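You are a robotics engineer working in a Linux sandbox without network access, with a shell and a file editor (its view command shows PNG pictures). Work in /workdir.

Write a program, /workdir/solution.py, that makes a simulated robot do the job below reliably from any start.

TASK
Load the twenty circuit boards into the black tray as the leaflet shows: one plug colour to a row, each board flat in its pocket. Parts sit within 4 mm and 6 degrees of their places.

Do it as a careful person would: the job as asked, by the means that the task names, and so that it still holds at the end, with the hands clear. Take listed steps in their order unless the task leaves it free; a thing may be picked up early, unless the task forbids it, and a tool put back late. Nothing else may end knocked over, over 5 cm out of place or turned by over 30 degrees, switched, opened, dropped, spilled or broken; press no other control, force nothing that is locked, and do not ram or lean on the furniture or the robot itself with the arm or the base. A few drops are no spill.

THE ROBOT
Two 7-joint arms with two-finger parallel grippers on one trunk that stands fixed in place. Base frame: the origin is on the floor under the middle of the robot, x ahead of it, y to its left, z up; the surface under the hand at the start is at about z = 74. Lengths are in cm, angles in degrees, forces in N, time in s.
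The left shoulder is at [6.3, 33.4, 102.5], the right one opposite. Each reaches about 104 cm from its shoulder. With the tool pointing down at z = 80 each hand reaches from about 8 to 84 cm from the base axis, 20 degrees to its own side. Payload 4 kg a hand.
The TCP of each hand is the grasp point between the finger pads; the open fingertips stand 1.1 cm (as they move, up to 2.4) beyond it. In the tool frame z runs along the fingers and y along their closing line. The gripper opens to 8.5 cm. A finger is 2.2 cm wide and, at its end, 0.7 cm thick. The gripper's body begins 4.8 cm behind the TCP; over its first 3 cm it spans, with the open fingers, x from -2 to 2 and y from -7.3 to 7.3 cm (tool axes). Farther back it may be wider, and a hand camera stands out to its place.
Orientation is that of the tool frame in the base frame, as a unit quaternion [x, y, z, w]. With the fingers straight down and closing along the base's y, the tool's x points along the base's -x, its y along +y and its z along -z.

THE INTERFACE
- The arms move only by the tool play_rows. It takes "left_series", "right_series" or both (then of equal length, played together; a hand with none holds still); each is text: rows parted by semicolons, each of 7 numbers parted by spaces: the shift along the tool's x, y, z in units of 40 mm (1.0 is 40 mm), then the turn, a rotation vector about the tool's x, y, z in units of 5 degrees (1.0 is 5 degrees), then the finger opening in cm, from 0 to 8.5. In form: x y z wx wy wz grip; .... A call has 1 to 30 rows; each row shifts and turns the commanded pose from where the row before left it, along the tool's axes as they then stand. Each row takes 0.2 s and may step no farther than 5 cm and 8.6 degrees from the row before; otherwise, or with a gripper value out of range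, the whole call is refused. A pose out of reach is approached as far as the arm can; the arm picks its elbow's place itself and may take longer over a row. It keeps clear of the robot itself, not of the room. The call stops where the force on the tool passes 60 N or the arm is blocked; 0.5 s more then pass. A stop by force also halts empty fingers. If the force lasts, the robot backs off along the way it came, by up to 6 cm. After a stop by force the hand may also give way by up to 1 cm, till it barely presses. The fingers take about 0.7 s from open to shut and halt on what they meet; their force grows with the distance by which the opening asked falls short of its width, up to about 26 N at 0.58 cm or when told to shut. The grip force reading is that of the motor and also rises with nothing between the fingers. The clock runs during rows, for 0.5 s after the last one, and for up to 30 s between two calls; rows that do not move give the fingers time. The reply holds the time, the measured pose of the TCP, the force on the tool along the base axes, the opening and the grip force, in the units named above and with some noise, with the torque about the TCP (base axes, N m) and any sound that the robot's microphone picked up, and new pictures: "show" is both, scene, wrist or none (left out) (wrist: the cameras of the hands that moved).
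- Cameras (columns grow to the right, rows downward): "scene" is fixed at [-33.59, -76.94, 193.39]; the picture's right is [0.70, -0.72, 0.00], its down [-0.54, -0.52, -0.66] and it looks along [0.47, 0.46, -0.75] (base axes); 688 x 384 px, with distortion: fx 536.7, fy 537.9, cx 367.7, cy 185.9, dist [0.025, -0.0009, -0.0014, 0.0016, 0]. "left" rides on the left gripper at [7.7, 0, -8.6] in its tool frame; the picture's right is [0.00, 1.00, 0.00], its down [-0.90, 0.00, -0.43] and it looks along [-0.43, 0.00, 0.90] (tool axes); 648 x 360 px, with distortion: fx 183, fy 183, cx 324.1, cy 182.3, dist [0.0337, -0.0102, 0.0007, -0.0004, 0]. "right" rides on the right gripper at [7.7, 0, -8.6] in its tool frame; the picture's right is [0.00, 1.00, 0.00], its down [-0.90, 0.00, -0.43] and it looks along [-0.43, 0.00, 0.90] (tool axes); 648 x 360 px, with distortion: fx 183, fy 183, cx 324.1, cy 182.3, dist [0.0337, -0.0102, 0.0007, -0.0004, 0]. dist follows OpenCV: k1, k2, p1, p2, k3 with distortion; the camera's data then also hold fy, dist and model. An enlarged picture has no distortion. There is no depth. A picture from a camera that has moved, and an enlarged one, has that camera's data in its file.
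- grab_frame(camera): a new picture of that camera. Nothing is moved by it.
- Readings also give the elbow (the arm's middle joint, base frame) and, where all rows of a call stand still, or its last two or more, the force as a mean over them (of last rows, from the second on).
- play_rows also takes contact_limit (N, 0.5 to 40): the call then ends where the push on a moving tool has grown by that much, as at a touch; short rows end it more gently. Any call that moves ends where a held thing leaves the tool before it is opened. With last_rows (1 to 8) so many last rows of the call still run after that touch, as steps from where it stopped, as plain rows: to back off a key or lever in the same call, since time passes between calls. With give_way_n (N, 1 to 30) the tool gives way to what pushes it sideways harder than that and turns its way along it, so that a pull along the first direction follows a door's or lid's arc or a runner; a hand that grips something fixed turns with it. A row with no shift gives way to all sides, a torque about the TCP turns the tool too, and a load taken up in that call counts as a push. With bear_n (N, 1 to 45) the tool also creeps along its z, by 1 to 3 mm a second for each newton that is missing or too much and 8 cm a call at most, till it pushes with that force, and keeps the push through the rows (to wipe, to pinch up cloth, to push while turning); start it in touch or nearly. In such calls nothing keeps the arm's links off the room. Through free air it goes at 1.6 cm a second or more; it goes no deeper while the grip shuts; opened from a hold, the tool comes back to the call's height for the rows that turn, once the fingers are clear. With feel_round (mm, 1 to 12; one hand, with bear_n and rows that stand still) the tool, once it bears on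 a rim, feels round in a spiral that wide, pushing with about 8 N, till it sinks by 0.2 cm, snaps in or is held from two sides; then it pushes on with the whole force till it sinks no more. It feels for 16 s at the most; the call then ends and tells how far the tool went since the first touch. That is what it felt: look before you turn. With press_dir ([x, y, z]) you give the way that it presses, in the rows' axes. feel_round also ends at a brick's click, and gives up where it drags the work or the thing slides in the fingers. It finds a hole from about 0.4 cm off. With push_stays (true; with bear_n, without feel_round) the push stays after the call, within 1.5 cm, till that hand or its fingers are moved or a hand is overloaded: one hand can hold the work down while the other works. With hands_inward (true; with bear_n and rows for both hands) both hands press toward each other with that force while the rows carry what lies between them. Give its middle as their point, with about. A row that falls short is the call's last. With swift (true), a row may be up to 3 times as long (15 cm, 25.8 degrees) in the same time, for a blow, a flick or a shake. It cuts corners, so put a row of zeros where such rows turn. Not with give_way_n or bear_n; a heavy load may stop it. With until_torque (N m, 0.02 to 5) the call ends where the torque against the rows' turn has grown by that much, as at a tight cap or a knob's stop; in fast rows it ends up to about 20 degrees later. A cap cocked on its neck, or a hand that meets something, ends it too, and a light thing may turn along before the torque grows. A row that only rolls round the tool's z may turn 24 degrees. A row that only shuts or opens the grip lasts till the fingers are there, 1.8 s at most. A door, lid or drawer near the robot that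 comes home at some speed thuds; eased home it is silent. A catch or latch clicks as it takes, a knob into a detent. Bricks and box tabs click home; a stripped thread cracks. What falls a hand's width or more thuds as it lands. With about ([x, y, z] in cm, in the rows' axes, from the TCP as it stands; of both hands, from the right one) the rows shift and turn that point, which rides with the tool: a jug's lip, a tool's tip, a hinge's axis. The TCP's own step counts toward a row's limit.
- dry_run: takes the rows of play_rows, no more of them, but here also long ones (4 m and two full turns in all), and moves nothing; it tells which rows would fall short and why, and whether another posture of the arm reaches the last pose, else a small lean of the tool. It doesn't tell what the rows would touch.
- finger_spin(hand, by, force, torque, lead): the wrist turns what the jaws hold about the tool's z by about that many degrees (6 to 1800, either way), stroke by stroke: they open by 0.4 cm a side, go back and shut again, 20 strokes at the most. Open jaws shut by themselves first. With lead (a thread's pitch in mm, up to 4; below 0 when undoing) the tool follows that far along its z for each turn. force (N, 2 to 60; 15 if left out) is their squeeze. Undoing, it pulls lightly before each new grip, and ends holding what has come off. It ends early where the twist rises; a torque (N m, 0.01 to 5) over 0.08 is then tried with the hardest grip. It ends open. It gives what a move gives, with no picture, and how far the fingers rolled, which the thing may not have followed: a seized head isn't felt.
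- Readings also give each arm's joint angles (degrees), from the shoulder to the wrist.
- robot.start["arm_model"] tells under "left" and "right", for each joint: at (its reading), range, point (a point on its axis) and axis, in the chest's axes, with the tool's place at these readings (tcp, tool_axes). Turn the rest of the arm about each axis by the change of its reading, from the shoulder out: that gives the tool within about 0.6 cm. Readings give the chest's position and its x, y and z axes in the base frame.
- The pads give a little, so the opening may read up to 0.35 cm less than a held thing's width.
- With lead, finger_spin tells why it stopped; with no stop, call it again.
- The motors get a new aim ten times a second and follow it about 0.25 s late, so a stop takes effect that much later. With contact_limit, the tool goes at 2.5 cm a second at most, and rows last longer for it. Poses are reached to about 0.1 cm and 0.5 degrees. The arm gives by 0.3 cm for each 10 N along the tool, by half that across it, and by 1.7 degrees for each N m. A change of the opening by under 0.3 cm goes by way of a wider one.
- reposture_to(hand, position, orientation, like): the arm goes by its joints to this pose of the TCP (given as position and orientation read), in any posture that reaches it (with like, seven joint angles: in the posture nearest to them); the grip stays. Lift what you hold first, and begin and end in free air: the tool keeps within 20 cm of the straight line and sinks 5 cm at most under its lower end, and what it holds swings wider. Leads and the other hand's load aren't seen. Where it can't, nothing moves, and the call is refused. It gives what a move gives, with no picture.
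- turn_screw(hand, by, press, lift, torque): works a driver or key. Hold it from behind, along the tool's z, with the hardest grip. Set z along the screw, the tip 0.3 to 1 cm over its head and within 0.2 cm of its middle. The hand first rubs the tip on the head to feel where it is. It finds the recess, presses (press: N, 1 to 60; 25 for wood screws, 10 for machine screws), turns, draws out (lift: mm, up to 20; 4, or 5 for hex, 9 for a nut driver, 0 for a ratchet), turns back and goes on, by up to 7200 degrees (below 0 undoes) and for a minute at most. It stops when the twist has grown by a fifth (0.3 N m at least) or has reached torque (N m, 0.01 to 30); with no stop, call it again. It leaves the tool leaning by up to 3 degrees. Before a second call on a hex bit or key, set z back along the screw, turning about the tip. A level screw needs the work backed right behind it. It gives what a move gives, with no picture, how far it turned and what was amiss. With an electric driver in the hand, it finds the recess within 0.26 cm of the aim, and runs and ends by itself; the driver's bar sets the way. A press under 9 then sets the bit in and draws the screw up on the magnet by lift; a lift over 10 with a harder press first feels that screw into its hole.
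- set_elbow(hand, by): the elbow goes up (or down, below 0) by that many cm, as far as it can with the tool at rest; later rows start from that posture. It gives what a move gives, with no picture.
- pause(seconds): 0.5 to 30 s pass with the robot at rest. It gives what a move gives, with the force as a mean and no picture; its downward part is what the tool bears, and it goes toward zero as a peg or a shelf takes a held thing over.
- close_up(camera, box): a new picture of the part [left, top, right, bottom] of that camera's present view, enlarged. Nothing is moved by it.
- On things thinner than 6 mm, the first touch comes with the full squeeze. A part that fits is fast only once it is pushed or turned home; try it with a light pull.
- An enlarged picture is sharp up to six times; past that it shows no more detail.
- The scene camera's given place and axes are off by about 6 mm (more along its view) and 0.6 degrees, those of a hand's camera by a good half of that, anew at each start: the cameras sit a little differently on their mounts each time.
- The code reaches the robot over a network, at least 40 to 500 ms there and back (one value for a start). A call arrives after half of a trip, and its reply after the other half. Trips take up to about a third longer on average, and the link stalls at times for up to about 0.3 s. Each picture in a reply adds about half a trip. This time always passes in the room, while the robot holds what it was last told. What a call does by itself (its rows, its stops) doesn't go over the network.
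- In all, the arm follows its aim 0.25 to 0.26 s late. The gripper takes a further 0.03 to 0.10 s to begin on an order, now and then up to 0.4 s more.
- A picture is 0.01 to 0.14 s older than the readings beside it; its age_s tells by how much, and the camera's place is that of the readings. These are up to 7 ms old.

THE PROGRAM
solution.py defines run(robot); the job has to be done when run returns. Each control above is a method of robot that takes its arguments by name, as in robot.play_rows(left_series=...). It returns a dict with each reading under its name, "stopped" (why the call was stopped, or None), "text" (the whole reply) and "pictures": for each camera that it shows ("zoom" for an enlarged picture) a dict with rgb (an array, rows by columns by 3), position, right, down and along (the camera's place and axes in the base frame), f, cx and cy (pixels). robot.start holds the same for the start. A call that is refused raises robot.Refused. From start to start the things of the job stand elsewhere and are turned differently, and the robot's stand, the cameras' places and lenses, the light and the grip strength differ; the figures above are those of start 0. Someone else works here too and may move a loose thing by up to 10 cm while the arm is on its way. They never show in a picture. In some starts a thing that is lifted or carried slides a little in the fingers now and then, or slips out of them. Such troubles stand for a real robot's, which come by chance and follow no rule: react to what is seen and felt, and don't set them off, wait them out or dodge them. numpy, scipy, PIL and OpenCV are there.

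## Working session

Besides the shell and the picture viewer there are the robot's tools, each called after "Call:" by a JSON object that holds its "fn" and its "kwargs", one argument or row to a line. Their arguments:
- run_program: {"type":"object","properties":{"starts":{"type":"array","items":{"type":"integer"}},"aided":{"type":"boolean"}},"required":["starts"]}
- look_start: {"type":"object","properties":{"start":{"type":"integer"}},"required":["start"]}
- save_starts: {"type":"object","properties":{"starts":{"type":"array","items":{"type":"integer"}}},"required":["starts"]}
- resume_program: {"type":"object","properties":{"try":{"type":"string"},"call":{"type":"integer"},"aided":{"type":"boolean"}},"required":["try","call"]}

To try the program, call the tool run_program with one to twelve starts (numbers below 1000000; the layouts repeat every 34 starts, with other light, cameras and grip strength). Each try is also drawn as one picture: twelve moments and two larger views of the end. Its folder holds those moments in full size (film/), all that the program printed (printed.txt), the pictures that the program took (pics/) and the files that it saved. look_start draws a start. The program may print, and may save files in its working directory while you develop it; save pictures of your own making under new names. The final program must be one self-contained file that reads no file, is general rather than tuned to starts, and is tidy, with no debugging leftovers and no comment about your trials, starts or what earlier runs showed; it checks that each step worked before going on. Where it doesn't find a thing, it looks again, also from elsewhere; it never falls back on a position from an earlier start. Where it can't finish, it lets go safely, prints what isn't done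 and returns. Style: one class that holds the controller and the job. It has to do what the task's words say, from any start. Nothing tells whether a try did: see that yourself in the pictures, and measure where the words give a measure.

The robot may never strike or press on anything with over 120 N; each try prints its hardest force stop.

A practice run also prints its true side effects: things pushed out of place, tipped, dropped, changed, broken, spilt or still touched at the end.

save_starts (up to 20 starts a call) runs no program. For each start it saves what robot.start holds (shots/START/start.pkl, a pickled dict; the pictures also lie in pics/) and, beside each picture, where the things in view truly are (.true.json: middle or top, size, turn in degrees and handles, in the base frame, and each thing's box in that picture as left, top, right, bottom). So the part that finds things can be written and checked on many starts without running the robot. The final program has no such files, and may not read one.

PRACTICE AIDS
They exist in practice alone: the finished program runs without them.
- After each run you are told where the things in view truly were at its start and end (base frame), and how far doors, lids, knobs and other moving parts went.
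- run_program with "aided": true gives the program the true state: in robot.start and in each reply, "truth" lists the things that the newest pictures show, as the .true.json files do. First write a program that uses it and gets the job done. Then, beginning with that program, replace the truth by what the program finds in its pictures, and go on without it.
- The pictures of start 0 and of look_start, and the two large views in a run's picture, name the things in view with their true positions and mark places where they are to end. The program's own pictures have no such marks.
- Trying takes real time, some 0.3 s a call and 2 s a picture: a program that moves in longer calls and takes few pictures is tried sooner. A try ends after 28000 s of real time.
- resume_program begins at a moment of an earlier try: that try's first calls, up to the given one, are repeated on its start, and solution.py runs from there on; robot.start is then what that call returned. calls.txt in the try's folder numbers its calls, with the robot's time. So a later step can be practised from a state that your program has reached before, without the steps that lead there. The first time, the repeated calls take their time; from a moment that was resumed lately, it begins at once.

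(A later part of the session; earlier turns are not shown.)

```bash
cd /workdir && sed -n 1,420p core.py
```

```text
"""Loads the twenty circuit boards into the tray, one plug colour to a row.

The hand cameras are calibrated on the tray's pockets. Each board is then gripped by its plug,
measured in the hand, lowered into a pocket and checked there. Where no one grip suits both the
board's place and a pocket, the board is laid down on the way and gripped anew. A board that has
been moved or has slipped is searched for, and turned face up again if need be.

Lengths are in cm and angles in degrees; a pose is a 4 x 4 matrix.
"""
import itertools
from types import SimpleNamespace

import cv2
import numpy as np
from scipy.ndimage import gaussian_filter1d, map_coordinates
from scipy.optimize import least_squares
from scipy.spatial import KDTree
from scipy.spatial.transform import Rotation

HANDS = ("left", "right")
SIDE = {"left": 1.0, "right": -1.0}
OTHER = {"left": "right", "right": "left"}

# The leaflet's steps: the rows from the far one to the near one, with all plugs pointing away.
COLOURS = ("white", "orange", "blue", "black")
COLUMNS = 5

# Tray frame: on the deck amid the pockets, x the way the plugs point.
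TABLE_GUESS = 74.0
DECK_HEIGHT, POCKET_DEPTH, RIM_HEIGHT = 4.5, 1.5, 3.15
ENTRY_HEIGHT = 0.5  # of a held board over its seat when the fingertips come near the deck
SEATED = (0.5, 0.5, 0.3, 3.0, 3.0, 5.0)  # how far from its seat a board on a pocket's floor can be measured
ROW_PITCH, COLUMN_PITCH = 11.2, 7.36
POCKET_HALF, POCKET_NOTCH = (4.89, 3.14), (1.69, -1.27)
RIM_INNER, RIM_OUTER = (27.1, 19.7), (28.3, 21.0)
BENCH = ((-34.0, -66.0), (51.0, 66.0))
BENCH_RAIL = ((51.0, -90.0, 0.0), (60.0, 90.0, 12.0))
EASEL_SLOPE, EASEL_HEIGHT, EASEL_HALF = 2.2, 32.0, 23.0

# Board frame: under the middle of the board, x toward the plug. A box is (low corner, high corner).
BOARD_HALF, BOARD_NOTCH, BOARD_TOP = (4.6, 2.9), (1.4, -1.0), 0.16
BOARD_CORNERS = np.array([(-4.6, -2.9, 0), (1.4, -2.9, 0), (1.4, -1, 0), (4.6, -1, 0), (4.6, 2.9, 0), (-4.6, 2.9, 0)])
BODY = ((-4.6, -2.9, 0.0), (1.4, 2.9, 0.6))
TAB = ((1.4, -1.0, 0.0), (4.6, 2.9, 0.6))
PLUG = ((2.5, -0.8, 0.0), (4.3, 2.7, 2.4))
CHIP = ((-1.72, -0.82, 0.0), (-0.68, 0.22, 0.3))
COIL = ((0.05, -2.55, 0.0), (0.95, -1.45, 0.5))
CAPACITORS = (((-2.35, 1.28, 0.0), (-1.25, 2.38, 1.1)), ((-3.9, 1.08, 0.0), (-2.8, 2.18, 1.1)))
CERAMICS = (((0.35, 0.8, 0.0), (0.85, 2.0, 0.5)), ((-1.5, -2.3, 0.0), (-0.9, -1.5, 0.5)))
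EDGE_SPOTS = (((3.3, -1.0), (3.3, 2.9)), ((-0.3, -2.9), (-0.3, 2.9)), ((-3.4, -2.9), (-3.4, 2.9)),
              ((-4.6, -2.4), (1.4, -2.4)))
PATTERN_STEP, PATCH_HALF = 0.04, 0.48

# Tool frame.
CAMERA_MOUNT = (7.7, 0.0, -8.6)
CLEAR_VIEW = (140, 0, 508, 204)  # the part of a hand's picture that the fingers leave free
WIDE_VIEW = (60, 0, 588, 260)
CLEAR_VIEW_LEAN = 6.5            # between the middle of that part and the fingers' direction
FULL_OPENING, FINGER_HALF = 8.5, 1.1
APPROACH_GAP, TIGHT_GAP, SQUEEZE = 1.4, 0.6, 1.2

STEP_SIZES = np.array([1.0, 1.0, 1.0, 15.0, 15.0, 15.0])  # shifts and turns that move a board about alike
MAP_STEP, MAP_LOW, MAP_HIGH = 0.2, (-20.0, -110.0), (130.0, 110.0)


def turn(axis, degrees):
    """Poses that turn about x, y or z (axis 0, 1 or 2)."""
    angle = np.radians(np.asarray(degrees, float))
    pose = np.tile(np.eye(4), angle.shape + (1, 1))
    i, j = (axis + 1) % 3, (axis + 2) % 3
    pose[..., i, i] = pose[..., j, j] = np.cos(angle)
    pose[..., j, i] = np.sin(angle)
    pose[..., i, j] = -np.sin(angle)
    return pose


def shift(x, y, z):
    offset = np.stack(np.broadcast_arrays(x, y, z), -1)
    pose = np.tile(np.eye(4), offset.shape[:-1] + (1, 1))
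    pose[..., :3, 3] = offset
    return pose


def raised(pose, height):
    return shift(0.0, 0.0, height) @ pose


def nudge(step):
    """The pose of a shift (three numbers) and a rotation vector (three more)."""
    pose = np.eye(4)
    pose[:3, 3] = step[:3]
    pose[:3, :3] = cv2.Rodrigues(np.radians(step[3:]))[0]
    return pose


def between(start, end):
    """The step, as nudge takes it, that leads from one pose to another."""
    step = np.linalg.inv(start) @ end
    return np.r_[step[:3, 3], Rotation.from_matrix(step[:3, :3]).as_rotvec(degrees=True)]


def near(one, other, distance, angle):
    step = between(one, other)
    return np.linalg.norm(step[:3]) <= distance and np.linalg.norm(step[3:]) <= angle


def moved(pose, points):
    return np.asarray(points, float) @ pose[:3, :3].T + pose[:3, 3]


def wrap(degrees):
    return (degrees + 180.0) % 360.0 - 180.0


def bearing(vector):
    return np.degrees(np.arctan2(vector[..., 1], vector[..., 0]))


def arccos(value):
    return np.degrees(np.arccos(np.clip(value, -1.0, 1.0)))


def yaw_of(pose):
    """The part of a pose's rotation that is about the vertical."""
    return np.degrees(np.arctan2(pose[..., 1, 0] - pose[..., 0, 1], pose[..., 0, 0] + pose[..., 1, 1]))


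def corners(box, margin=0.0):
    grow = np.array([margin, margin, 0.0])
    return np.array(list(itertools.product(*zip(box[0] - grow, box[1] + grow))))


def skin(box, spacing):
    """Points all over the faces of a box."""
    lines = [np.linspace(a, b, int(np.ceil(abs(b - a) / spacing)) + 1) for a, b in zip(*box)]
    points = np.stack(np.meshgrid(*lines), -1).reshape(-1, 3)
    return points[((points == box[0]) | (points == box[1])).any(1)]


def grid(low, high, step, z):
    """Points on a level plane: x grows along the rows, y along the columns."""
    xs, ys = (np.arange(a, b + step / 2, step) for a, b in zip(low, high))
    return np.stack(np.broadcast_arrays(xs[:, None], ys[None, :], z), -1)


def cheapest(legs):
    return min(legs, key=lambda leg: leg.cost)


UP = np.array([0.0, 0.0, 1.0])
DOWN = turn(1, 180.0)  # the tool with its fingers straight down


def height_over(heights, points):
    """How far points stand above a height map."""
    rows, columns = (np.int32((points[..., i] - MAP_LOW[i]) / MAP_STEP + 0.5).clip(0, heights.shape[i] - 1)
                     for i in (0, 1))
    return points[..., 2] - heights[rows, columns]


def clearance(heights, poses, points):
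    """For each pose, how far points that ride with it stay above a height map."""
    flat, gaps = np.float32(poses.reshape(-1, 4, 4)), []
    for part in np.array_split(flat, len(flat) // 500 + 1):
        placed = part[:, :3, :3] @ np.float32(points.T) + part[:, :3, 3:]
        gaps.append(height_over(heights, np.swapaxes(placed, 1, 2)).min(1))
    return np.concatenate(gaps).reshape(poses.shape[:-2])


# ---------------------------------------------------------------- the arm and the hand

def arm_geometry(model, chest):
    """Link lengths and joint senses, found by turning the arm's model back to its upright posture."""
    pose, points, senses = np.eye(4), [], []
    for reading, point, axis in zip(model["at"], np.array(model["point"]), np.array(model["axis"])):
        points.append(moved(pose, point))
        senses.append(np.sign((pose[:3, :3] @ axis).sum()))
        pose = pose @ shift(*point) @ nudge(np.r_[0.0, 0.0, 0.0, -reading * axis]) @ shift(*-point)
    return SimpleNamespace(
        shoulder=np.r_[points[0][:2], points[1][2]] + chest,
        upper=points[3][2] - points[1][2],
        fore=points[5][2] - points[3][2],
        hand=moved(pose, model["tcp"])[2] - points[5][2],
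        senses=np.array(senses),
        tool=pose[:3, :3] @ np.array(model["tool_axes"]).T)


def wrist_of(arm, poses):
    """The wrist's place, from the shoulder, for poses of the tool."""
    return poses[..., :3, 3] - arm.hand * poses[..., :3, 2] - arm.shoulder


def posture(arm, poses, least_bend=18.0):
    """The easiest posture for each pose of the tool. Its cost is infinite where there is none."""
    def euler(m):
        return bearing(m[..., :2, 2]), arccos(m[..., 2, 2]), bearing(m[..., 2, :2] * [-1, 1])

    swivel = np.arange(-45.0, 46.0, 15.0).reshape((-1,) + (1,) * (poses.ndim - 2))
    wrist = wrist_of(arm, poses)
    span, a, b = np.linalg.norm(wrist, axis=-1), arm.upper, arm.fore
    q4 = arccos((span ** 2 - a * a - b * b) / (2 * a * b))
    upper = (turn(2, bearing(wrist)) @ turn(1, arccos(wrist[..., 2] / span)) @ turn(2, swivel)
             @ turn(1, -arccos((a * a + span ** 2 - b * b) / (2 * a * span))))
    q1, q2, q3 = euler(upper)
    back = np.abs(q3) > 90
    q1, q2, q3 = wrap(q1 + 180 * back), np.where(back, -q2, q2), wrap(q3 + 180 * back)
    fore = (upper @ turn(1, q4))[..., :3, :3]
    q5, q6, q7 = euler(np.swapaxes(fore, -1, -2) @ poses[..., :3, :3] @ arm.tool.T)
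    room = np.stack(np.broadcast_arrays(165 - abs(q1), 118 - abs(q2), q4 - least_bend, 139 - q4,
                                        130 - abs(q5), q6 - 15, 110 - q6, 167 - abs(q7)))
    cost = (np.clip(1 - room / 20, 0, 1) ** 2).sum(0) + (swivel / 50) ** 2
    cost[room.min(0) < 0] = np.inf
    table = np.stack(np.broadcast_arrays(q1, q2, q3, q4, q5, q6, q7, upper[..., 2, 2], cost), -1)
    best = np.take_along_axis(table, cost.argmin(0)[None, ..., None], 0)[0]
    return SimpleNamespace(joints=best[..., :7] * arm.senses, cost=best[..., 8],
                           elbow_height=arm.shoulder[2] + a * best[..., 7])


def twist_of(arm, poses):
    """How far the tool is turned from having its camera on the side away from the shoulder."""
    return wrap(yaw_of(poses @ DOWN) - bearing(wrist_of(arm, poses)) - 180.0)


def sweep(arm, start, end, yaw, count):
    """Poses on a way on which the wrist swings round the shoulder and the tool turns by about yaw."""
    change = end @ np.linalg.inv(start)
    yaw += wrap(yaw_of(change) - yaw)
    lean = Rotation.from_matrix((turn(2, -yaw) @ change)[:3, :3]).as_rotvec()
    share = np.linspace(0.0, 1.0, count)
    poses = turn(2, yaw * share)
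    leans = Rotation.from_rotvec(share[:, None] * lean).as_matrix()
    poses[:, :3, :3] = poses[:, :3, :3] @ leans @ start[:3, :3]
    ends = [(np.arctan2(y, x), np.hypot(x, y), z) for x, y, z in wrist_of(arm, np.array([start, end]))]
    angle, radius, height = np.linspace(*ends, count).T
    wrists = np.c_[radius * np.cos(angle), radius * np.sin(angle), height]
    poses[:, :3, 3] = arm.shoulder + wrists + arm.hand * poses[:, :3, 2]
    return poses


def drawn_in(arm, pose, upright):
    """The pose with the wrist at mid reach, where the tool can turn most freely."""
    wrist = wrist_of(arm, pose)
    wrist[:2] *= 50.0 / np.hypot(*wrist[:2])
    result = turn(2, yaw_of(pose @ DOWN)) @ DOWN if upright else pose.copy()
    result[:3, 3] = arm.shoulder + wrist + arm.hand * result[:3, 2]
    result[2, 3] = pose[2, 3]
    return result


def arch(way, needed):
    """Heights along a way that rise and fall just once, at a gentle slope, and are never less than needed."""
    steps = np.array([between(a, b) for a, b in zip(way, way[1:])])
    along = np.r_[0.0, np.cumsum(np.linalg.norm(steps / STEP_SIZES, axis=1))]
    heights = (needed - 0.6 * np.maximum(abs(along[:, None] - along) - 2.0, 0.0)).max(1)
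    return np.minimum(np.maximum.accumulate(heights), np.maximum.accumulate(heights[::-1])[::-1])


def paced(poses, stride=4.5):
    """One pose to a row along a way, with a gentle start and end."""
    steps = np.array([between(a, b) for a, b in zip(poses, poses[1:])])
    rows = np.maximum(np.linalg.norm(steps[:, :3], axis=1) / stride,
                      np.linalg.norm(steps[:, 3:], axis=1) / 8.0)
    marks = np.r_[0.0, np.cumsum(rows + 1e-6)]
    if marks[-1] < 0.3:
        return [poses[-1]]
    speeds = np.r_[1, 2, np.full(max(int(np.ceil(marks[-1])) - 2, 0), 3), 2, 1]
    places = np.interp(np.cumsum(speeds[:-1]) / speeds.sum() * marks[-1], marks, np.arange(len(marks)))
    return [poses[int(at)] @ nudge(steps[int(at)] * (at % 1)) for at in places] + [poses[-1]]


def fingertip(opening):
    """How far the fingertips stand beyond the TCP."""
    return np.sqrt(5.7 ** 2 - (opening / 2 - 0.6) ** 2) - 3.28


def hand_points(narrow, wide):
    """Points on the hand, in the tool frame, for fingers that move between two openings."""
    tip, half = fingertip(narrow), wide / 2
    finger = np.vstack([skin(((-FINGER_HALF, narrow / 2, tip - 0.7), (FINGER_HALF, half + 0.7, tip)), 0.75),
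                        skin(((-FINGER_HALF, half, tip - 4.3), (FINGER_HALF, half + 1.3, tip - 0.7)), 1.2),
                        skin(((-1.5, half - 0.5, -4.7), (1.5, half + 3.2, tip - 4.3)), 1.3)])
    body = [((-2.1, -7.3, -7.8), (2.1, 7.3, -4.6)), ((-2.3, -7.2, -10.0), (2.3, 7.2, -7.8)),
            ((-4.2, -4.8, -18.0), (4.2, 4.8, -10.0)), ((-5.9, -2.1, -12.0), (-3.0, 2.1, -8.0)),
            ((6.0, -1.8, -12.0), (10.2, 1.8, -8.2)), ((4.2, -5.2, -17.0), (8.0, 5.2, -13.8))]
    wrist = skin(((-4.8, -4.8, -36.0), (4.8, 4.8, -21.0)), 4.8)
    return np.vstack([finger, finger * [1, -1, 1], wrist] + [skin(box, 1.7) for box in body])


def board_points():
    return np.vstack([skin(box, 1.0) for box in (BODY, TAB, PLUG)])


def plug_grip(side, lean, shallow=0.0, skew=0.0, aside=0.0):
    """The tool's pose in the board frame, and the width held, with the pads on the plug's upper half."""
    middle, size, height = np.mean(PLUG, 0), np.ptp(PLUG, axis=0), 1.15 + shallow
    width, length = size[:2] if side % 180 else size[1::-1]
    pad = grid((-FINGER_HALF, -3.0), (FINGER_HALF, 0.0), 0.1, 0.0).reshape(-1, 3)[:, [0, 2, 1]]
    along, _, up = moved(turn(1, lean) @ DOWN, pad).T
    touching = up - up.min() + height < size[2]
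    return (shift(middle[0], middle[1], height - up.min()) @ turn(2, side + skew)
            @ shift(aside * length - along[touching].mean(), 0.0, 0.0) @ turn(1, lean) @ DOWN
            @ shift(0.0, 0.0, -fingertip(width))), width


def capacitor_grip(lean, roll):
    """The same for fingers on the sides of both capacitors."""
    front, rear = np.mean(CAPACITORS, 1)
    (x, y, _), width = (front + rear) / 2, np.ptp(CAPACITORS[0], axis=0)[1]
    return (shift(x, y, 0.45 + FINGER_HALF * abs(np.sin(np.radians(lean)))) @ turn(2, bearing(front - rear) + roll)
            @ turn(1, lean) @ DOWN @ shift(0.0, 0.0, -fingertip(width))), width


def edge_grip(one, other, lean, roll, tilt):
    """The same for fingers on two opposite spots of the board's edge."""
    across = np.subtract(other, one)
    width, rise = np.linalg.norm(across) * abs(turn(2, tilt)[:2, 0])
    return (shift(*np.mean([one, other], 0), BOARD_TOP / 2) @ turn(2, bearing(across) - 90.0) @ turn(1, lean) @ DOWN
            @ turn(2, roll) @ turn(0, tilt) @ shift(0.0, 0.0, 0.7 + rise / 2 - fingertip(width))), width


def grip_table():
    """All the ways to hold a board: pose, width, cost, and the kind that each is once the fingers have shut.

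    The plain ones, on the plug from above, come first. Shallow, skew and off-centre ones suit tight places.
    The others are for boards that do not lie face up, or whose plug is out of reach."""
    sides = {0: 0.0, 90: 0.3, 180: 0.5, 270: 0.3}
    plain = list(itertools.product(sides, range(-55, 56, 5)))
    entries = []
    variants = ((0, 0.0), (-12, 0.0), (12, 0.0), (-24, 0.0), (24, 0.0), (0, -0.3), (0, 0.3))
    for (skew, aside), shallow in itertools.product(variants, (0.0, 0.25, 0.5)):
        for kind, (side, lean) in enumerate(plain):
            cost = sides[side] + (lean / 35) ** 2 + 16 * shallow + abs(skew) / 2 + 20 * abs(aside)
            entries.append((*plug_grip(side, lean, shallow, skew, aside), cost, kind))
    others = [(*plug_grip(side, sign * lean), 5.0) for side in sides for sign in (-1, 1) for lean in range(60, 101, 10)]
    others += [(*capacitor_grip(lean, roll), 9.0) for lean in range(-40, 41, 5) for roll in (0, 180)]
    for spots, lean, roll, tilt in itertools.product(EDGE_SPOTS, range(0, 360, 10), (0, 180), (0, -15, 15)):
        others.append((*edge_grip(*spots, lean, roll, tilt), 5.0 + abs(tilt) / 2))
    points = board_points()
    for pose, width, cost in others:
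        x, _, z = moved(np.linalg.inv(pose), points).T
        if (z > np.where(abs(x) < 2.7, -3.5, -7.5)).all():
            entries.append((pose, width, cost, len(entries)))
    pose, width, cost, kind = map(np.array, zip(*entries))
    return SimpleNamespace(pose=pose, width=width, cost=cost, kind=kind, plain=np.arange(len(plain)))


def tipped_poses(angle):
    """Poses, in the frame of a flat board, of that board raised by an angle about each of its edges."""
    return np.array([turn(2, 90 * side) @ shift(half, 0.0, 0.0) @ turn(1, angle) @ shift(-half, 0.0, 0.0)
                     @ turn(2, -90 * side) for side, half in enumerate(BOARD_HALF * 2)])


# ---------------------------------------------------------------- pictures

def project(view, points):
    local = (points - view.camera[:3, 3]) @ view.camera[:3, :3]
    return local[..., :2] / np.maximum(local[..., 2:], 0.1) * view.focal + view.centre


def sample(view, image, points):
    """The values of one of a view's images at points in the room; not a number outside it."""
    pixels = project(view, points)
    return map_coordinates(image, [pixels[..., 1], pixels[..., 0]], order=1, cval=np.nan)


def slant(view, pose):
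    """The angle at which a view meets the face of a board; over 90 degrees it sees the back."""
    towards = view.camera[:3, 3] - pose[:3, 3]
    return arccos(towards @ pose[:3, 2] / np.linalg.norm(towards))


def greenness(rgb):
    red, green, blue = np.moveaxis(np.log(rgb + 12.0), -1, 0)
    return np.clip(np.minimum(green - blue, green - red + 0.12), 0.04, 0.25).astype(np.float32)


def blurred(image, sigma):
    return cv2.GaussianBlur(image, (0, 0), sigma)


def board_mask(view):
    """Where a view shows a board's green, or the print between."""
    green = np.uint8(greenness(blurred(view.rgb, 1.5)) > 0.08)
    return cv2.morphologyEx(green, cv2.MORPH_CLOSE, np.ones((13, 13))).astype(np.float32)


def find_edges(view, image, frame, points, normals, reach, least):
    """Looks along each normal, which lies in the frame's x-y plane, for the steepest rise of the image.

    Gives which points have one, its pixel, and the direction across it in the picture."""
    tangents = np.cross([0.0, 0.0, 1.0], normals)
    across, step = np.linspace(-reach, reach, 41, retstep=True)
    strips = (points[:, None, None] + across[:, None, None] * normals[:, None, None]
              + np.linspace(-0.25, 0.25, 7)[:, None] * tangents[:, None, None])
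    profiles = sample(view, image, moved(frame, strips)).mean(2)
    slopes = gaussian_filter1d(profiles, max(1.0, 0.04 / step), axis=1, order=1, mode="nearest") / step
    best = np.nan_to_num(slopes).argmax(1)
    found = (slopes.max(1) > least) & (best > 1) & (best < len(across) - 2)
    places = (points + across[best, None] * normals)[found]
    pixels = project(view, moved(frame, places))
    along = project(view, moved(frame, places + 0.1 * tangents[found])) - pixels
    return found, pixels, along[:, ::-1] * [-1, 1] / np.linalg.norm(along, axis=1, keepdims=True)


def outline(half, notch):
    """Points on the straight stretches of a board's or a pocket's outline, and the outward normals."""
    (long, wide), (notch_x, notch_y) = half, notch
    marks = np.array([(x, wide, 0, 0, 1, 0) for x in np.linspace(-3.5, 3.6, 6)]
                     + [(x, -wide, 0, 0, -1, 0) for x in np.linspace(-3.5, 0.4, 4)]
                     + [(x, notch_y, 0, 0, -1, 0) for x in (2.4, 3.6)]
                     + [(-long, y, 0, -1, 0, 0) for y in np.linspace(-1.9, 1.9, 5)]
                     + [(notch_x, -1.9, 0, 1, 0, 0), (long, -0.35, 0, 1, 0, 0), (long, 2.2, 0, 1, 0, 0)])
    return marks[:, :3], marks[:, 3:]


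def pocket_middles():
    """The pockets in the tray frame, row by row in the leaflet's order."""
    return np.array([((1.5 - row) * ROW_PITCH, (2 - column) * COLUMN_PITCH, 0.0)
                     for row in range(len(COLOURS)) for column in range(COLUMNS)])
```

Call:
{"fn": "run_program", "kwargs": {
  "starts": [129,131,126,104,108,113,117,122]
}}

```text
start 129: the program ran to its end; ended at 822 s after 616 calls; force stops 0; side effects: none; picture: runs/019_start129/film.png
truly, at the start (base frame, cm): white-plug board middle [53.9, -58.4, 75.1], turned -166.0 degrees; white-plug board middle [41.9, -33.7, 75.1], turned -167.0 degrees; white-plug board middle [28.3, -36.1, 75.1], turned 7.0 degrees; white-plug board middle [58.7, 40.3, 75.1], turned 77.0 degrees; white-plug board middle [43.7, -47.3, 75.1], turned 98.0 degrees; orange-plug board middle [66.1, -36.4, 75.1], turned 178.0 degrees; orange-plug board middle [26.3, 28.0, 75.1], turned 28.0 degrees; orange-plug board middle [63.1, 20.5, 75.1], turned -89.0 degrees; orange-plug board middle [44.6, 31.0, 75.1], turned -15.0 degrees; orange-plug board middle [31.2, -67.7, 75.1], turned 84.0 degrees; blue-plug board middle [57.7, 54.4, 75.2], turned 94.0 degrees; blue-plug board middle [55.8, -45.3, 75.2], turned 166.0 degrees; blue-plug board middle [46.5, 43.2, 75.2], turned -42.0 degrees; blue-plug board middle [71.2, -53.0, 75.2], turned -79.0 degrees; blue-plug board middle [29.5, -48.9, 75.2], turned -163.0 degrees; black-plug board middle [32.0, -59.5, 75.2], turned 90.0 degrees
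truly, at the end (base frame, cm): white-plug board middle [71.8, 2.3, 78.2], turned -90.0 degrees; white-plug board middle [72.0, -12.3, 78.2], turned -90.0 degrees; white-plug board middle [71.9, -19.6, 78.2], turned -90.0 degrees; white-plug board middle [72.0, 9.6, 78.2], turned -90.0 degrees; white-plug board middle [72.0, -5.0, 78.2], turned -90.0 degrees; orange-plug board middle [60.7, -12.3, 78.2], turned -90.0 degrees; orange-plug board middle [60.7, -5.0, 78.2], turned -90.0 degrees; orange-plug board middle [60.7, 2.3, 78.2], turned -90.0 degrees; orange-plug board middle [60.7, 9.7, 78.2], turned -89.0 degrees; orange-plug board middle [60.8, -19.7, 78.2], turned -90.0 degrees; blue-plug board middle [49.4, 2.4, 78.3], turned -90.0 degrees; blue-plug board middle [49.6, -12.2, 78.3], turned -90.0 degrees; blue-plug board middle [49.5, 9.6, 78.3], turned -90.0 degrees; blue-plug board middle [49.6, -5.0, 78.3], turned -90.0 degrees; blue-plug board middle [49.6, -19.6, 78.3], turned -90.0 degrees; black-plug board middle [38.4, -19.7, 78.3], turned -89.0 degrees
All twenty boards sit in their pockets.
picks 20 calls 616 pics 177 sim 822 real 560 cpu 40

start 131: the program ran to its end; ended at 972 s after 636 calls; force stops 0; side effects: none; picture: runs/019_start131/film.png
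truly, at the start (base frame, cm): white-plug board middle [57.9, -51.4, 75.1], turned -142.0 degrees; white-plug board middle [49.2, -34.2, 75.1], turned 100.0 degrees; white-plug board middle [29.0, -26.5, 75.1], turned -82.0 degrees; white-plug board middle [57.1, 35.1, 75.1], turned 92.0 degrees; white-plug board middle [46.6, -42.6, 75.1], turned 91.0 degrees; orange-plug board middle [73.0, -45.6, 75.1], turned -22.0 degrees; orange-plug board middle [31.4, 31.8, 75.1], turned -18.0 degrees; orange-plug board middle [43.4, 31.8, 75.1], turned 178.0 degrees; orange-plug board middle [33.0, 56.6, 75.1], turned -76.0 degrees; orange-plug board middle [44.0, -54.5, 75.1], turned -8.0 degrees; blue-plug board middle [44.0, 55.7, 75.2], turned -14.0 degrees; blue-plug board middle [65.4, -28.2, 75.2], turned -160.0 degrees; blue-plug board middle [58.5, 58.3, 75.2], turned -164.0 degrees; blue-plug board middle [61.0, -38.9, 75.2], turned 79.0 degrees; blue-plug board middle [31.2, -36.0, 75.2], turned 101.0 degrees; black-plug board middle [32.7, -47.5, 75.2], turned -52.0 degrees
truly, at the end (base frame, cm): white-plug board middle [71.9, 7.5, 78.2], turned -91.0 degrees; white-plug board middle [71.8, -0.1, 78.2], turned -90.0 degrees; white-plug board middle [71.9, -14.6, 78.2], turned -91.0 degrees; white-plug board middle [71.9, 14.6, 78.2], turned -90.0 degrees; white-plug board middle [71.9, -7.3, 78.2], turned -90.0 degrees; orange-plug board middle [60.8, -7.4, 78.2], turned -90.0 degrees; orange-plug board middle [60.7, 14.6, 78.2], turned -90.0 degrees; orange-plug board middle [60.7, -0.1, 78.2], turned -90.0 degrees; orange-plug board middle [60.7, 7.3, 78.2], turned -90.0 degrees; orange-plug board middle [60.8, -14.7, 78.2], turned -91.0 degrees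; blue-plug board middle [49.5, 14.7, 78.3], turned -91.0 degrees; blue-plug board middle [49.6, 0.1, 78.3], turned -90.0 degrees; blue-plug board middle [49.6, 7.4, 78.3], turned -90.0 degrees; blue-plug board middle [49.6, -7.3, 78.3], turned -90.0 degrees; blue-plug board middle [49.6, -14.7, 78.3], turned -90.0 degrees; black-plug board middle [38.4, -14.8, 78.3], turned -90.0 degrees
All twenty boards sit in their pockets.
picks 20 calls 636 pics 178 sim 972 real 626 cpu 42

start 126: the program ran to its end; ended at 1103 s after 724 calls; force stops 0; side effects: none; picture: runs/019_start126/film.png
truly, at the start (base frame, cm): white-plug board middle [62.1, -55.7, 75.1], turned 131.0 degrees; white-plug board middle [45.6, -25.8, 75.1], turned 166.0 degrees; white-plug board middle [30.5, -23.1, 75.1], turned 148.0 degrees; white-plug board middle [66.8, 35.9, 75.1], turned 1.0 degrees; white-plug board middle [39.0, -36.8, 75.1], turned 106.0 degrees; orange-plug board middle [70.3, -25.5, 75.1], turned 66.0 degrees; orange-plug board middle [30.2, 32.3, 75.1], turned 3.0 degrees; orange-plug board middle [40.6, 33.4, 75.1], turned -52.0 degrees; orange-plug board middle [31.6, 61.9, 75.1], turned 161.0 degrees; orange-plug board middle [45.2, -48.1, 75.1], turned -89.0 degrees; blue-plug board middle [46.7, 58.7, 75.2], turned -78.0 degrees; blue-plug board middle [57.3, -25.1, 75.2], turned 104.0 degrees; blue-plug board middle [59.8, 65.3, 75.2], turned 81.0 degrees; blue-plug board middle [60.4, -38.1, 75.2], turned 165.0 degrees; blue-plug board middle [26.3, -37.5, 75.2], turned -146.0 degrees; black-plug board middle [28.9, -50.8, 75.2], turned 38.0 degrees
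truly, at the end (base frame, cm): white-plug board middle [72.0, 5.0, 78.2], turned -90.0 degrees; white-plug board middle [72.0, -2.4, 78.2], turned -90.0 degrees; white-plug board middle [72.0, 19.8, 78.2], turned -90.0 degrees; white-plug board middle [71.9, 12.2, 78.2], turned -90.0 degrees; white-plug board middle [71.9, -9.6, 78.2], turned -90.0 degrees; orange-plug board middle [60.6, -2.5, 78.2], turned -90.0 degrees; orange-plug board middle [60.8, 19.7, 78.2], turned -90.0 degrees; orange-plug board middle [60.8, 5.0, 78.2], turned -91.0 degrees; orange-plug board middle [60.7, 12.3, 78.2], turned -90.0 degrees; orange-plug board middle [60.8, -9.7, 78.2], turned -90.0 degrees; blue-plug board middle [49.5, 19.8, 78.3], turned -90.0 degrees; blue-plug board middle [49.5, -2.2, 78.3], turned -91.0 degrees; blue-plug board middle [49.4, 12.2, 78.3], turned -90.0 degrees; blue-plug board middle [49.5, 5.0, 78.3], turned -90.0 degrees; blue-plug board middle [49.5, -9.8, 78.3], turned -90.0 degrees; black-plug board middle [38.3, 19.7, 78.3], turned -90.0 degrees
All twenty boards sit in their pockets.
picks 21 calls 724 pics 209 sim 1103 real 688 cpu 50

start 104: the program ran to its end; ended at 1436 s after 839 calls; force stops 0; side effects: none; picture: runs/019_start104/film.png
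truly, at the start (base frame, cm): white-plug board middle [63.6, -66.3, 75.1], turned -119.0 degrees; white-plug board middle [70.7, -52.8, 75.1], turned -152.0 degrees; white-plug board middle [34.9, -38.1, 75.1], turned -93.0 degrees; white-plug board middle [67.2, 19.1, 75.1], turned -112.0 degrees; white-plug board middle [43.4, -51.8, 75.1], turned 69.0 degrees; orange-plug board middle [75.3, -39.3, 75.1], turned -109.0 degrees; orange-plug board middle [32.7, 17.0, 75.1], turned -86.0 degrees; orange-plug board middle [27.7, 34.0, 75.1], turned -83.0 degrees; orange-plug board middle [44.9, 56.2, 75.1], turned -171.0 degrees; orange-plug board middle [39.4, -63.1, 75.1], turned -95.0 degrees; blue-plug board middle [52.1, 21.7, 75.2], turned 17.0 degrees; blue-plug board middle [55.8, -37.9, 75.2], turned -116.0 degrees; blue-plug board middle [80.5, 20.1, 75.2], turned 103.0 degrees; blue-plug board middle [55.3, -49.2, 75.2], turned -169.0 degrees; blue-plug board middle [31.3, -50.3, 75.2], turned 104.0 degrees; black-plug board middle [27.1, -64.3, 75.2], turned 135.0 degrees
truly, at the end (base frame, cm): white-plug board middle [71.9, -9.9, 78.2], turned -90.0 degrees; white-plug board middle [71.8, -2.5, 78.2], turned -90.0 degrees; white-plug board middle [71.9, -24.7, 78.2], turned -90.0 degrees; white-plug board middle [71.9, 4.7, 78.2], turned -90.0 degrees; white-plug board middle [71.9, -17.3, 78.2], turned -90.0 degrees; orange-plug board middle [60.7, -10.0, 78.2], turned -91.0 degrees; orange-plug board middle [60.8, -24.7, 78.2], turned -90.0 degrees; orange-plug board middle [60.8, 4.7, 78.2], turned -90.0 degrees; orange-plug board middle [60.8, -2.6, 78.2], turned -90.0 degrees; orange-plug board middle [60.8, -17.3, 78.2], turned -90.0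 degrees; blue-plug board middle [49.6, 4.6, 78.3], turned -90.0 degrees; blue-plug board middle [49.7, -17.2, 78.3], turned -90.0 degrees; blue-plug board middle [49.5, -2.8, 78.3], turned -90.0 degrees; blue-plug board middle [49.5, -9.9, 78.3], turned -90.0 degrees; blue-plug board middle [49.5, -24.7, 78.3], turned -90.0 degrees; black-plug board middle [38.3, -24.6, 78.3], turned -89.0 degrees
All twenty boards sit in their pockets.
picks 23 calls 839 pics 256 sim 1436 real 869 cpu 89

start 108: the program ran to its end; ended at 906 s after 667 calls; force stops 0; side effects: none; picture: runs/019_start108/film.png
truly, at the start (base frame, cm): white-plug board middle [58.6, -58.1, 75.1], turned -73.0 degrees; white-plug board middle [45.4, -29.0, 75.1], turned -29.0 degrees; white-plug board middle [30.0, -30.5, 75.1], turned 103.0 degrees; white-plug board middle [61.2, 27.3, 75.1], turned 117.0 degrees; white-plug board middle [54.7, -44.1, 75.1], turned -177.0 degrees; orange-plug board middle [71.9, -29.7, 75.1], turned 82.0 degrees; orange-plug board middle [27.2, 28.4, 75.1], turned 65.0 degrees; orange-plug board middle [45.9, 30.2, 75.1], turned 139.0 degrees; orange-plug board middle [28.9, 53.3, 75.1], turned -98.0 degrees; orange-plug board middle [44.6, -59.3, 75.1], turned -7.0 degrees; blue-plug board middle [42.7, 59.0, 75.2], turned -71.0 degrees; blue-plug board middle [59.8, -28.5, 75.2], turned -102.0 degrees; blue-plug board middle [56.9, 53.8, 75.2], turned 14.0 degrees; blue-plug board middle [69.0, -45.3, 75.2], turned -34.0 degrees; blue-plug board middle [27.9, -42.7, 75.2], turned -125.0 degrees; black-plug board middle [40.3, -43.8, 75.2], turned 22.0 degrees
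truly, at the end (base frame, cm): white-plug board middle [72.0, -0.1, 78.2], turned -90.0 degrees; white-plug board middle [71.9, -14.7, 78.2], turned -90.0 degrees; white-plug board middle [71.9, 7.3, 78.2], turned -90.0 degrees; white-plug board middle [71.9, 14.8, 78.2], turned -90.0 degrees; white-plug board middle [71.9, -7.3, 78.2], turned -90.0 degrees; orange-plug board middle [60.7, -7.4, 78.2], turned -90.0 degrees; orange-plug board middle [60.7, 0.0, 78.2], turned -90.0 degrees; orange-plug board middle [60.7, 7.4, 78.2], turned -90.0 degrees; orange-plug board middle [60.6, 14.7, 78.2], turned -90.0 degrees; orange-plug board middle [60.8, -14.6, 78.2], turned -90.0 degrees; blue-plug board middle [49.5, 14.7, 78.3], turned -89.0 degrees; blue-plug board middle [49.3, -7.4, 78.3], turned -88.0 degrees; blue-plug board middle [49.5, 7.3, 78.3], turned -90.0 degrees; blue-plug board middle [49.5, 0.1, 78.3], turned -90.0 degrees; blue-plug board middle [49.6, -14.7, 78.3], turned -90.0 degrees; black-plug board middle [38.4, -14.7, 78.3], turned -90.0 degrees
All twenty boards sit in their pockets.
picks 21 calls 667 pics 195 sim 906 real 608 cpu 50

start 113: the program ran to its end; ended at 855 s after 623 calls; force stops 0; side effects: none; picture: runs/019_start113/film.png
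truly, at the start (base frame, cm): white-plug board middle [67.3, -40.6, 75.1], turned 8.0 degrees; white-plug board middle [44.5, -25.5, 75.1], turned 167.0 degrees; white-plug board middle [31.9, -29.7, 75.1], turned -73.0 degrees; white-plug board middle [64.7, 35.6, 75.1], turned 53.0 degrees; white-plug board middle [45.1, -36.9, 75.1], turned 84.0 degrees; orange-plug board middle [71.5, -24.4, 75.1], turned -41.0 degrees; orange-plug board middle [32.1, 34.2, 75.1], turned -75.0 degrees; orange-plug board middle [52.6, 37.7, 75.1], turned 164.0 degrees; orange-plug board middle [30.0, 63.5, 75.1], turned -144.0 degrees; orange-plug board middle [44.4, -48.6, 75.1], turned -47.0 degrees; blue-plug board middle [42.3, 58.1, 75.2], turned -150.0 degrees; blue-plug board middle [56.8, -24.3, 75.2], turned 106.0 degrees; blue-plug board middle [74.2, 60.6, 75.2], turned -173.0 degrees; blue-plug board middle [56.7, -49.1, 75.2], turned 130.0 degrees; blue-plug board middle [33.7, -40.4, 75.2], turned -3.0 degrees; black-plug board middle [30.7, -55.5, 75.2], turned 17.0 degrees
truly, at the end (base frame, cm): white-plug board middle [71.9, -2.4, 78.2], turned -90.0 degrees; white-plug board middle [71.9, 5.0, 78.2], turned -90.0 degrees; white-plug board middle [72.0, 12.4, 78.2], turned -90.0 degrees; white-plug board middle [72.0, 19.6, 78.2], turned -90.0 degrees; white-plug board middle [72.0, -9.8, 78.2], turned -90.0 degrees; orange-plug board middle [60.7, -2.3, 78.2], turned -90.0 degrees; orange-plug board middle [60.8, 5.0, 78.2], turned -90.0 degrees; orange-plug board middle [60.7, 12.2, 78.2], turned -90.0 degrees; orange-plug board middle [60.7, 19.8, 78.2], turned -90.0 degrees; orange-plug board middle [60.9, -9.6, 78.2], turned -90.0 degrees; blue-plug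 board middle [49.5, 19.6, 78.3], turned -90.0 degrees; blue-plug board middle [49.6, -2.4, 78.3], turned -90.0 degrees; blue-plug board middle [49.5, 12.6, 78.3], turned -90.0 degrees; blue-plug board middle [49.5, -9.7, 78.3], turned -90.0 degrees; blue-plug board middle [49.6, 4.9, 78.3], turned -90.0 degrees; black-plug board middle [38.3, -9.8, 78.3], turned -91.0 degrees
All twenty boards sit in their pockets.
picks 20 calls 623 pics 177 sim 855 real 570 cpu 40

start 117: the program ran to its end; ended at 947 s after 676 calls; force stops 0; side effects: none; picture: runs/019_start117/film.png
truly, at the start (base frame, cm): white-plug board middle [75.0, -33.9, 75.1], turned 7.0 degrees; white-plug board middle [49.4, -33.1, 75.1], turned -70.0 degrees; white-plug board middle [35.4, -35.8, 75.1], turned 111.0 degrees; white-plug board middle [74.9, 41.2, 75.1], turned 93.0 degrees; white-plug board middle [49.9, -46.6, 75.1], turned -27.0 degrees; orange-plug board middle [68.6, -45.4, 75.1], turned -110.0 degrees; orange-plug board middle [35.6, 24.6, 75.1], turned 170.0 degrees; orange-plug board middle [66.1, 28.4, 75.1], turned 15.0 degrees; orange-plug board middle [35.2, 52.1, 75.1], turned -138.0 degrees; orange-plug board middle [53.7, -61.4, 75.1], turned 78.0 degrees; blue-plug board middle [50.8, 51.8, 75.2], turned -44.0 degrees; blue-plug board middle [61.8, -34.9, 75.2], turned -84.0 degrees; blue-plug board middle [63.1, 52.1, 75.2], turned -46.0 degrees; blue-plug board middle [74.2, -56.9, 75.2], turned -85.0 degrees; blue-plug board middle [33.4, -47.8, 75.2], turned 72.0 degrees; black-plug board middle [41.0, -60.7, 75.2], turned 136.0 degrees
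truly, at the end (base frame, cm): white-plug board middle [76.8, 2.3, 78.2], turned -90.0 degrees; white-plug board middle [76.8, -12.3, 78.2], turned -90.0 degrees; white-plug board middle [77.1, -19.7, 78.2], turned -90.0 degrees; white-plug board middle [76.9, 9.6, 78.2], turned -91.0 degrees; white-plug board middle [76.9, -5.0, 78.2], turned -90.0 degrees; orange-plug board middle [65.7, -12.4, 78.2], turned -90.0 degrees; orange-plug board middle [65.7, -4.9, 78.2], turned -90.0 degrees; orange-plug board middle [65.7, 2.4, 78.2], turned -90.0 degrees; orange-plug board middle [65.7, 9.7, 78.2], turned -90.0 degrees; orange-plug board middle [65.8, -19.7, 78.2], turned -90.0 degrees; blue-plug board middle [54.6, 9.7, 78.3], turned -90.0 degrees; blue-plug board middle [54.4, -12.4, 78.3], turned -91.0 degrees; blue-plug board middle [54.6, 2.4, 78.3], turned -90.0 degrees; blue-plug board middle [54.5, -5.1, 78.3], turned -90.0 degrees; blue-plug board middle [54.4, -19.7, 78.3], turned -90.0 degrees; black-plug board middle [43.4, -19.7, 78.3], turned -90.0 degrees
All twenty boards sit in their pockets.
picks 23 calls 676 pics 192 sim 947 real 625 cpu 50

start 122: the program ran to its end; ended at 1272 s after 691 calls; force stops 0; side effects: none; picture: runs/019_start122/film.png
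truly, at the start (base frame, cm): white-plug board middle [53.2, -56.4, 75.1], turned -8.0 degrees; white-plug board middle [43.5, -52.8, 75.1], turned -23.0 degrees; white-plug board middle [27.7, -31.4, 75.1], turned 131.0 degrees; white-plug board middle [64.5, 31.5, 75.1], turned -102.0 degrees; white-plug board middle [54.5, -43.9, 75.1], turned -83.0 degrees; orange-plug board middle [66.8, -29.8, 75.1], turned -82.0 degrees; orange-plug board middle [27.0, 29.8, 75.1], turned 140.0 degrees; orange-plug board middle [44.6, 31.2, 75.1], turned 48.0 degrees; orange-plug board middle [36.2, 60.2, 75.1], turned 94.0 degrees; orange-plug board middle [68.0, -55.5, 75.1], turned 52.0 degrees; blue-plug board middle [71.7, 44.9, 75.2], turned 168.0 degrees; blue-plug board middle [42.5, -25.9, 75.2], turned 84.0 degrees; blue-plug board middle [50.8, 57.3, 75.2], turned 34.0 degrees; blue-plug board middle [53.9, -31.1, 75.2], turned -165.0 degrees; blue-plug board middle [28.7, -43.6, 75.2], turned 34.0 degrees; black-plug board middle [30.0, -59.1, 75.2], turned -86.0 degrees
truly, at the end (base frame, cm): white-plug board middle [71.9, -7.2, 78.2], turned -90.0 degrees; white-plug board middle [71.9, -14.6, 78.2], turned -90.0 degrees; white-plug board middle [71.9, 7.3, 78.2], turned -90.0 degrees; white-plug board middle [71.8, 14.6, 78.2], turned -90.0 degrees; white-plug board middle [71.9, -0.1, 78.2], turned -90.0 degrees; orange-plug board middle [60.8, -14.7, 78.2], turned -91.0 degrees; orange-plug board middle [60.8, 14.8, 78.2], turned -90.0 degrees; orange-plug board middle [60.8, -0.1, 78.2], turned -90.0 degrees; orange-plug board middle [60.6, 7.4, 78.2], turned -90.0 degrees; orange-plug board middle [60.7, -7.3, 78.2], turned -90.0 degrees; blue-plug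 board middle [49.4, 7.2, 78.3], turned -90.0 degrees; blue-plug board middle [49.5, 0.0, 78.3], turned -90.0 degrees; blue-plug board middle [49.5, 14.6, 78.3], turned -90.0 degrees; blue-plug board middle [49.4, -7.3, 78.3], turned -90.0 degrees; blue-plug board middle [49.5, -14.6, 78.3], turned -90.0 degrees; black-plug board middle [38.4, -14.6, 78.3], turned -90.0 degrees
All twenty boards sit in their pockets.
picks 22 calls 691 pics 192 sim 1272 real 748 cpu 50
```

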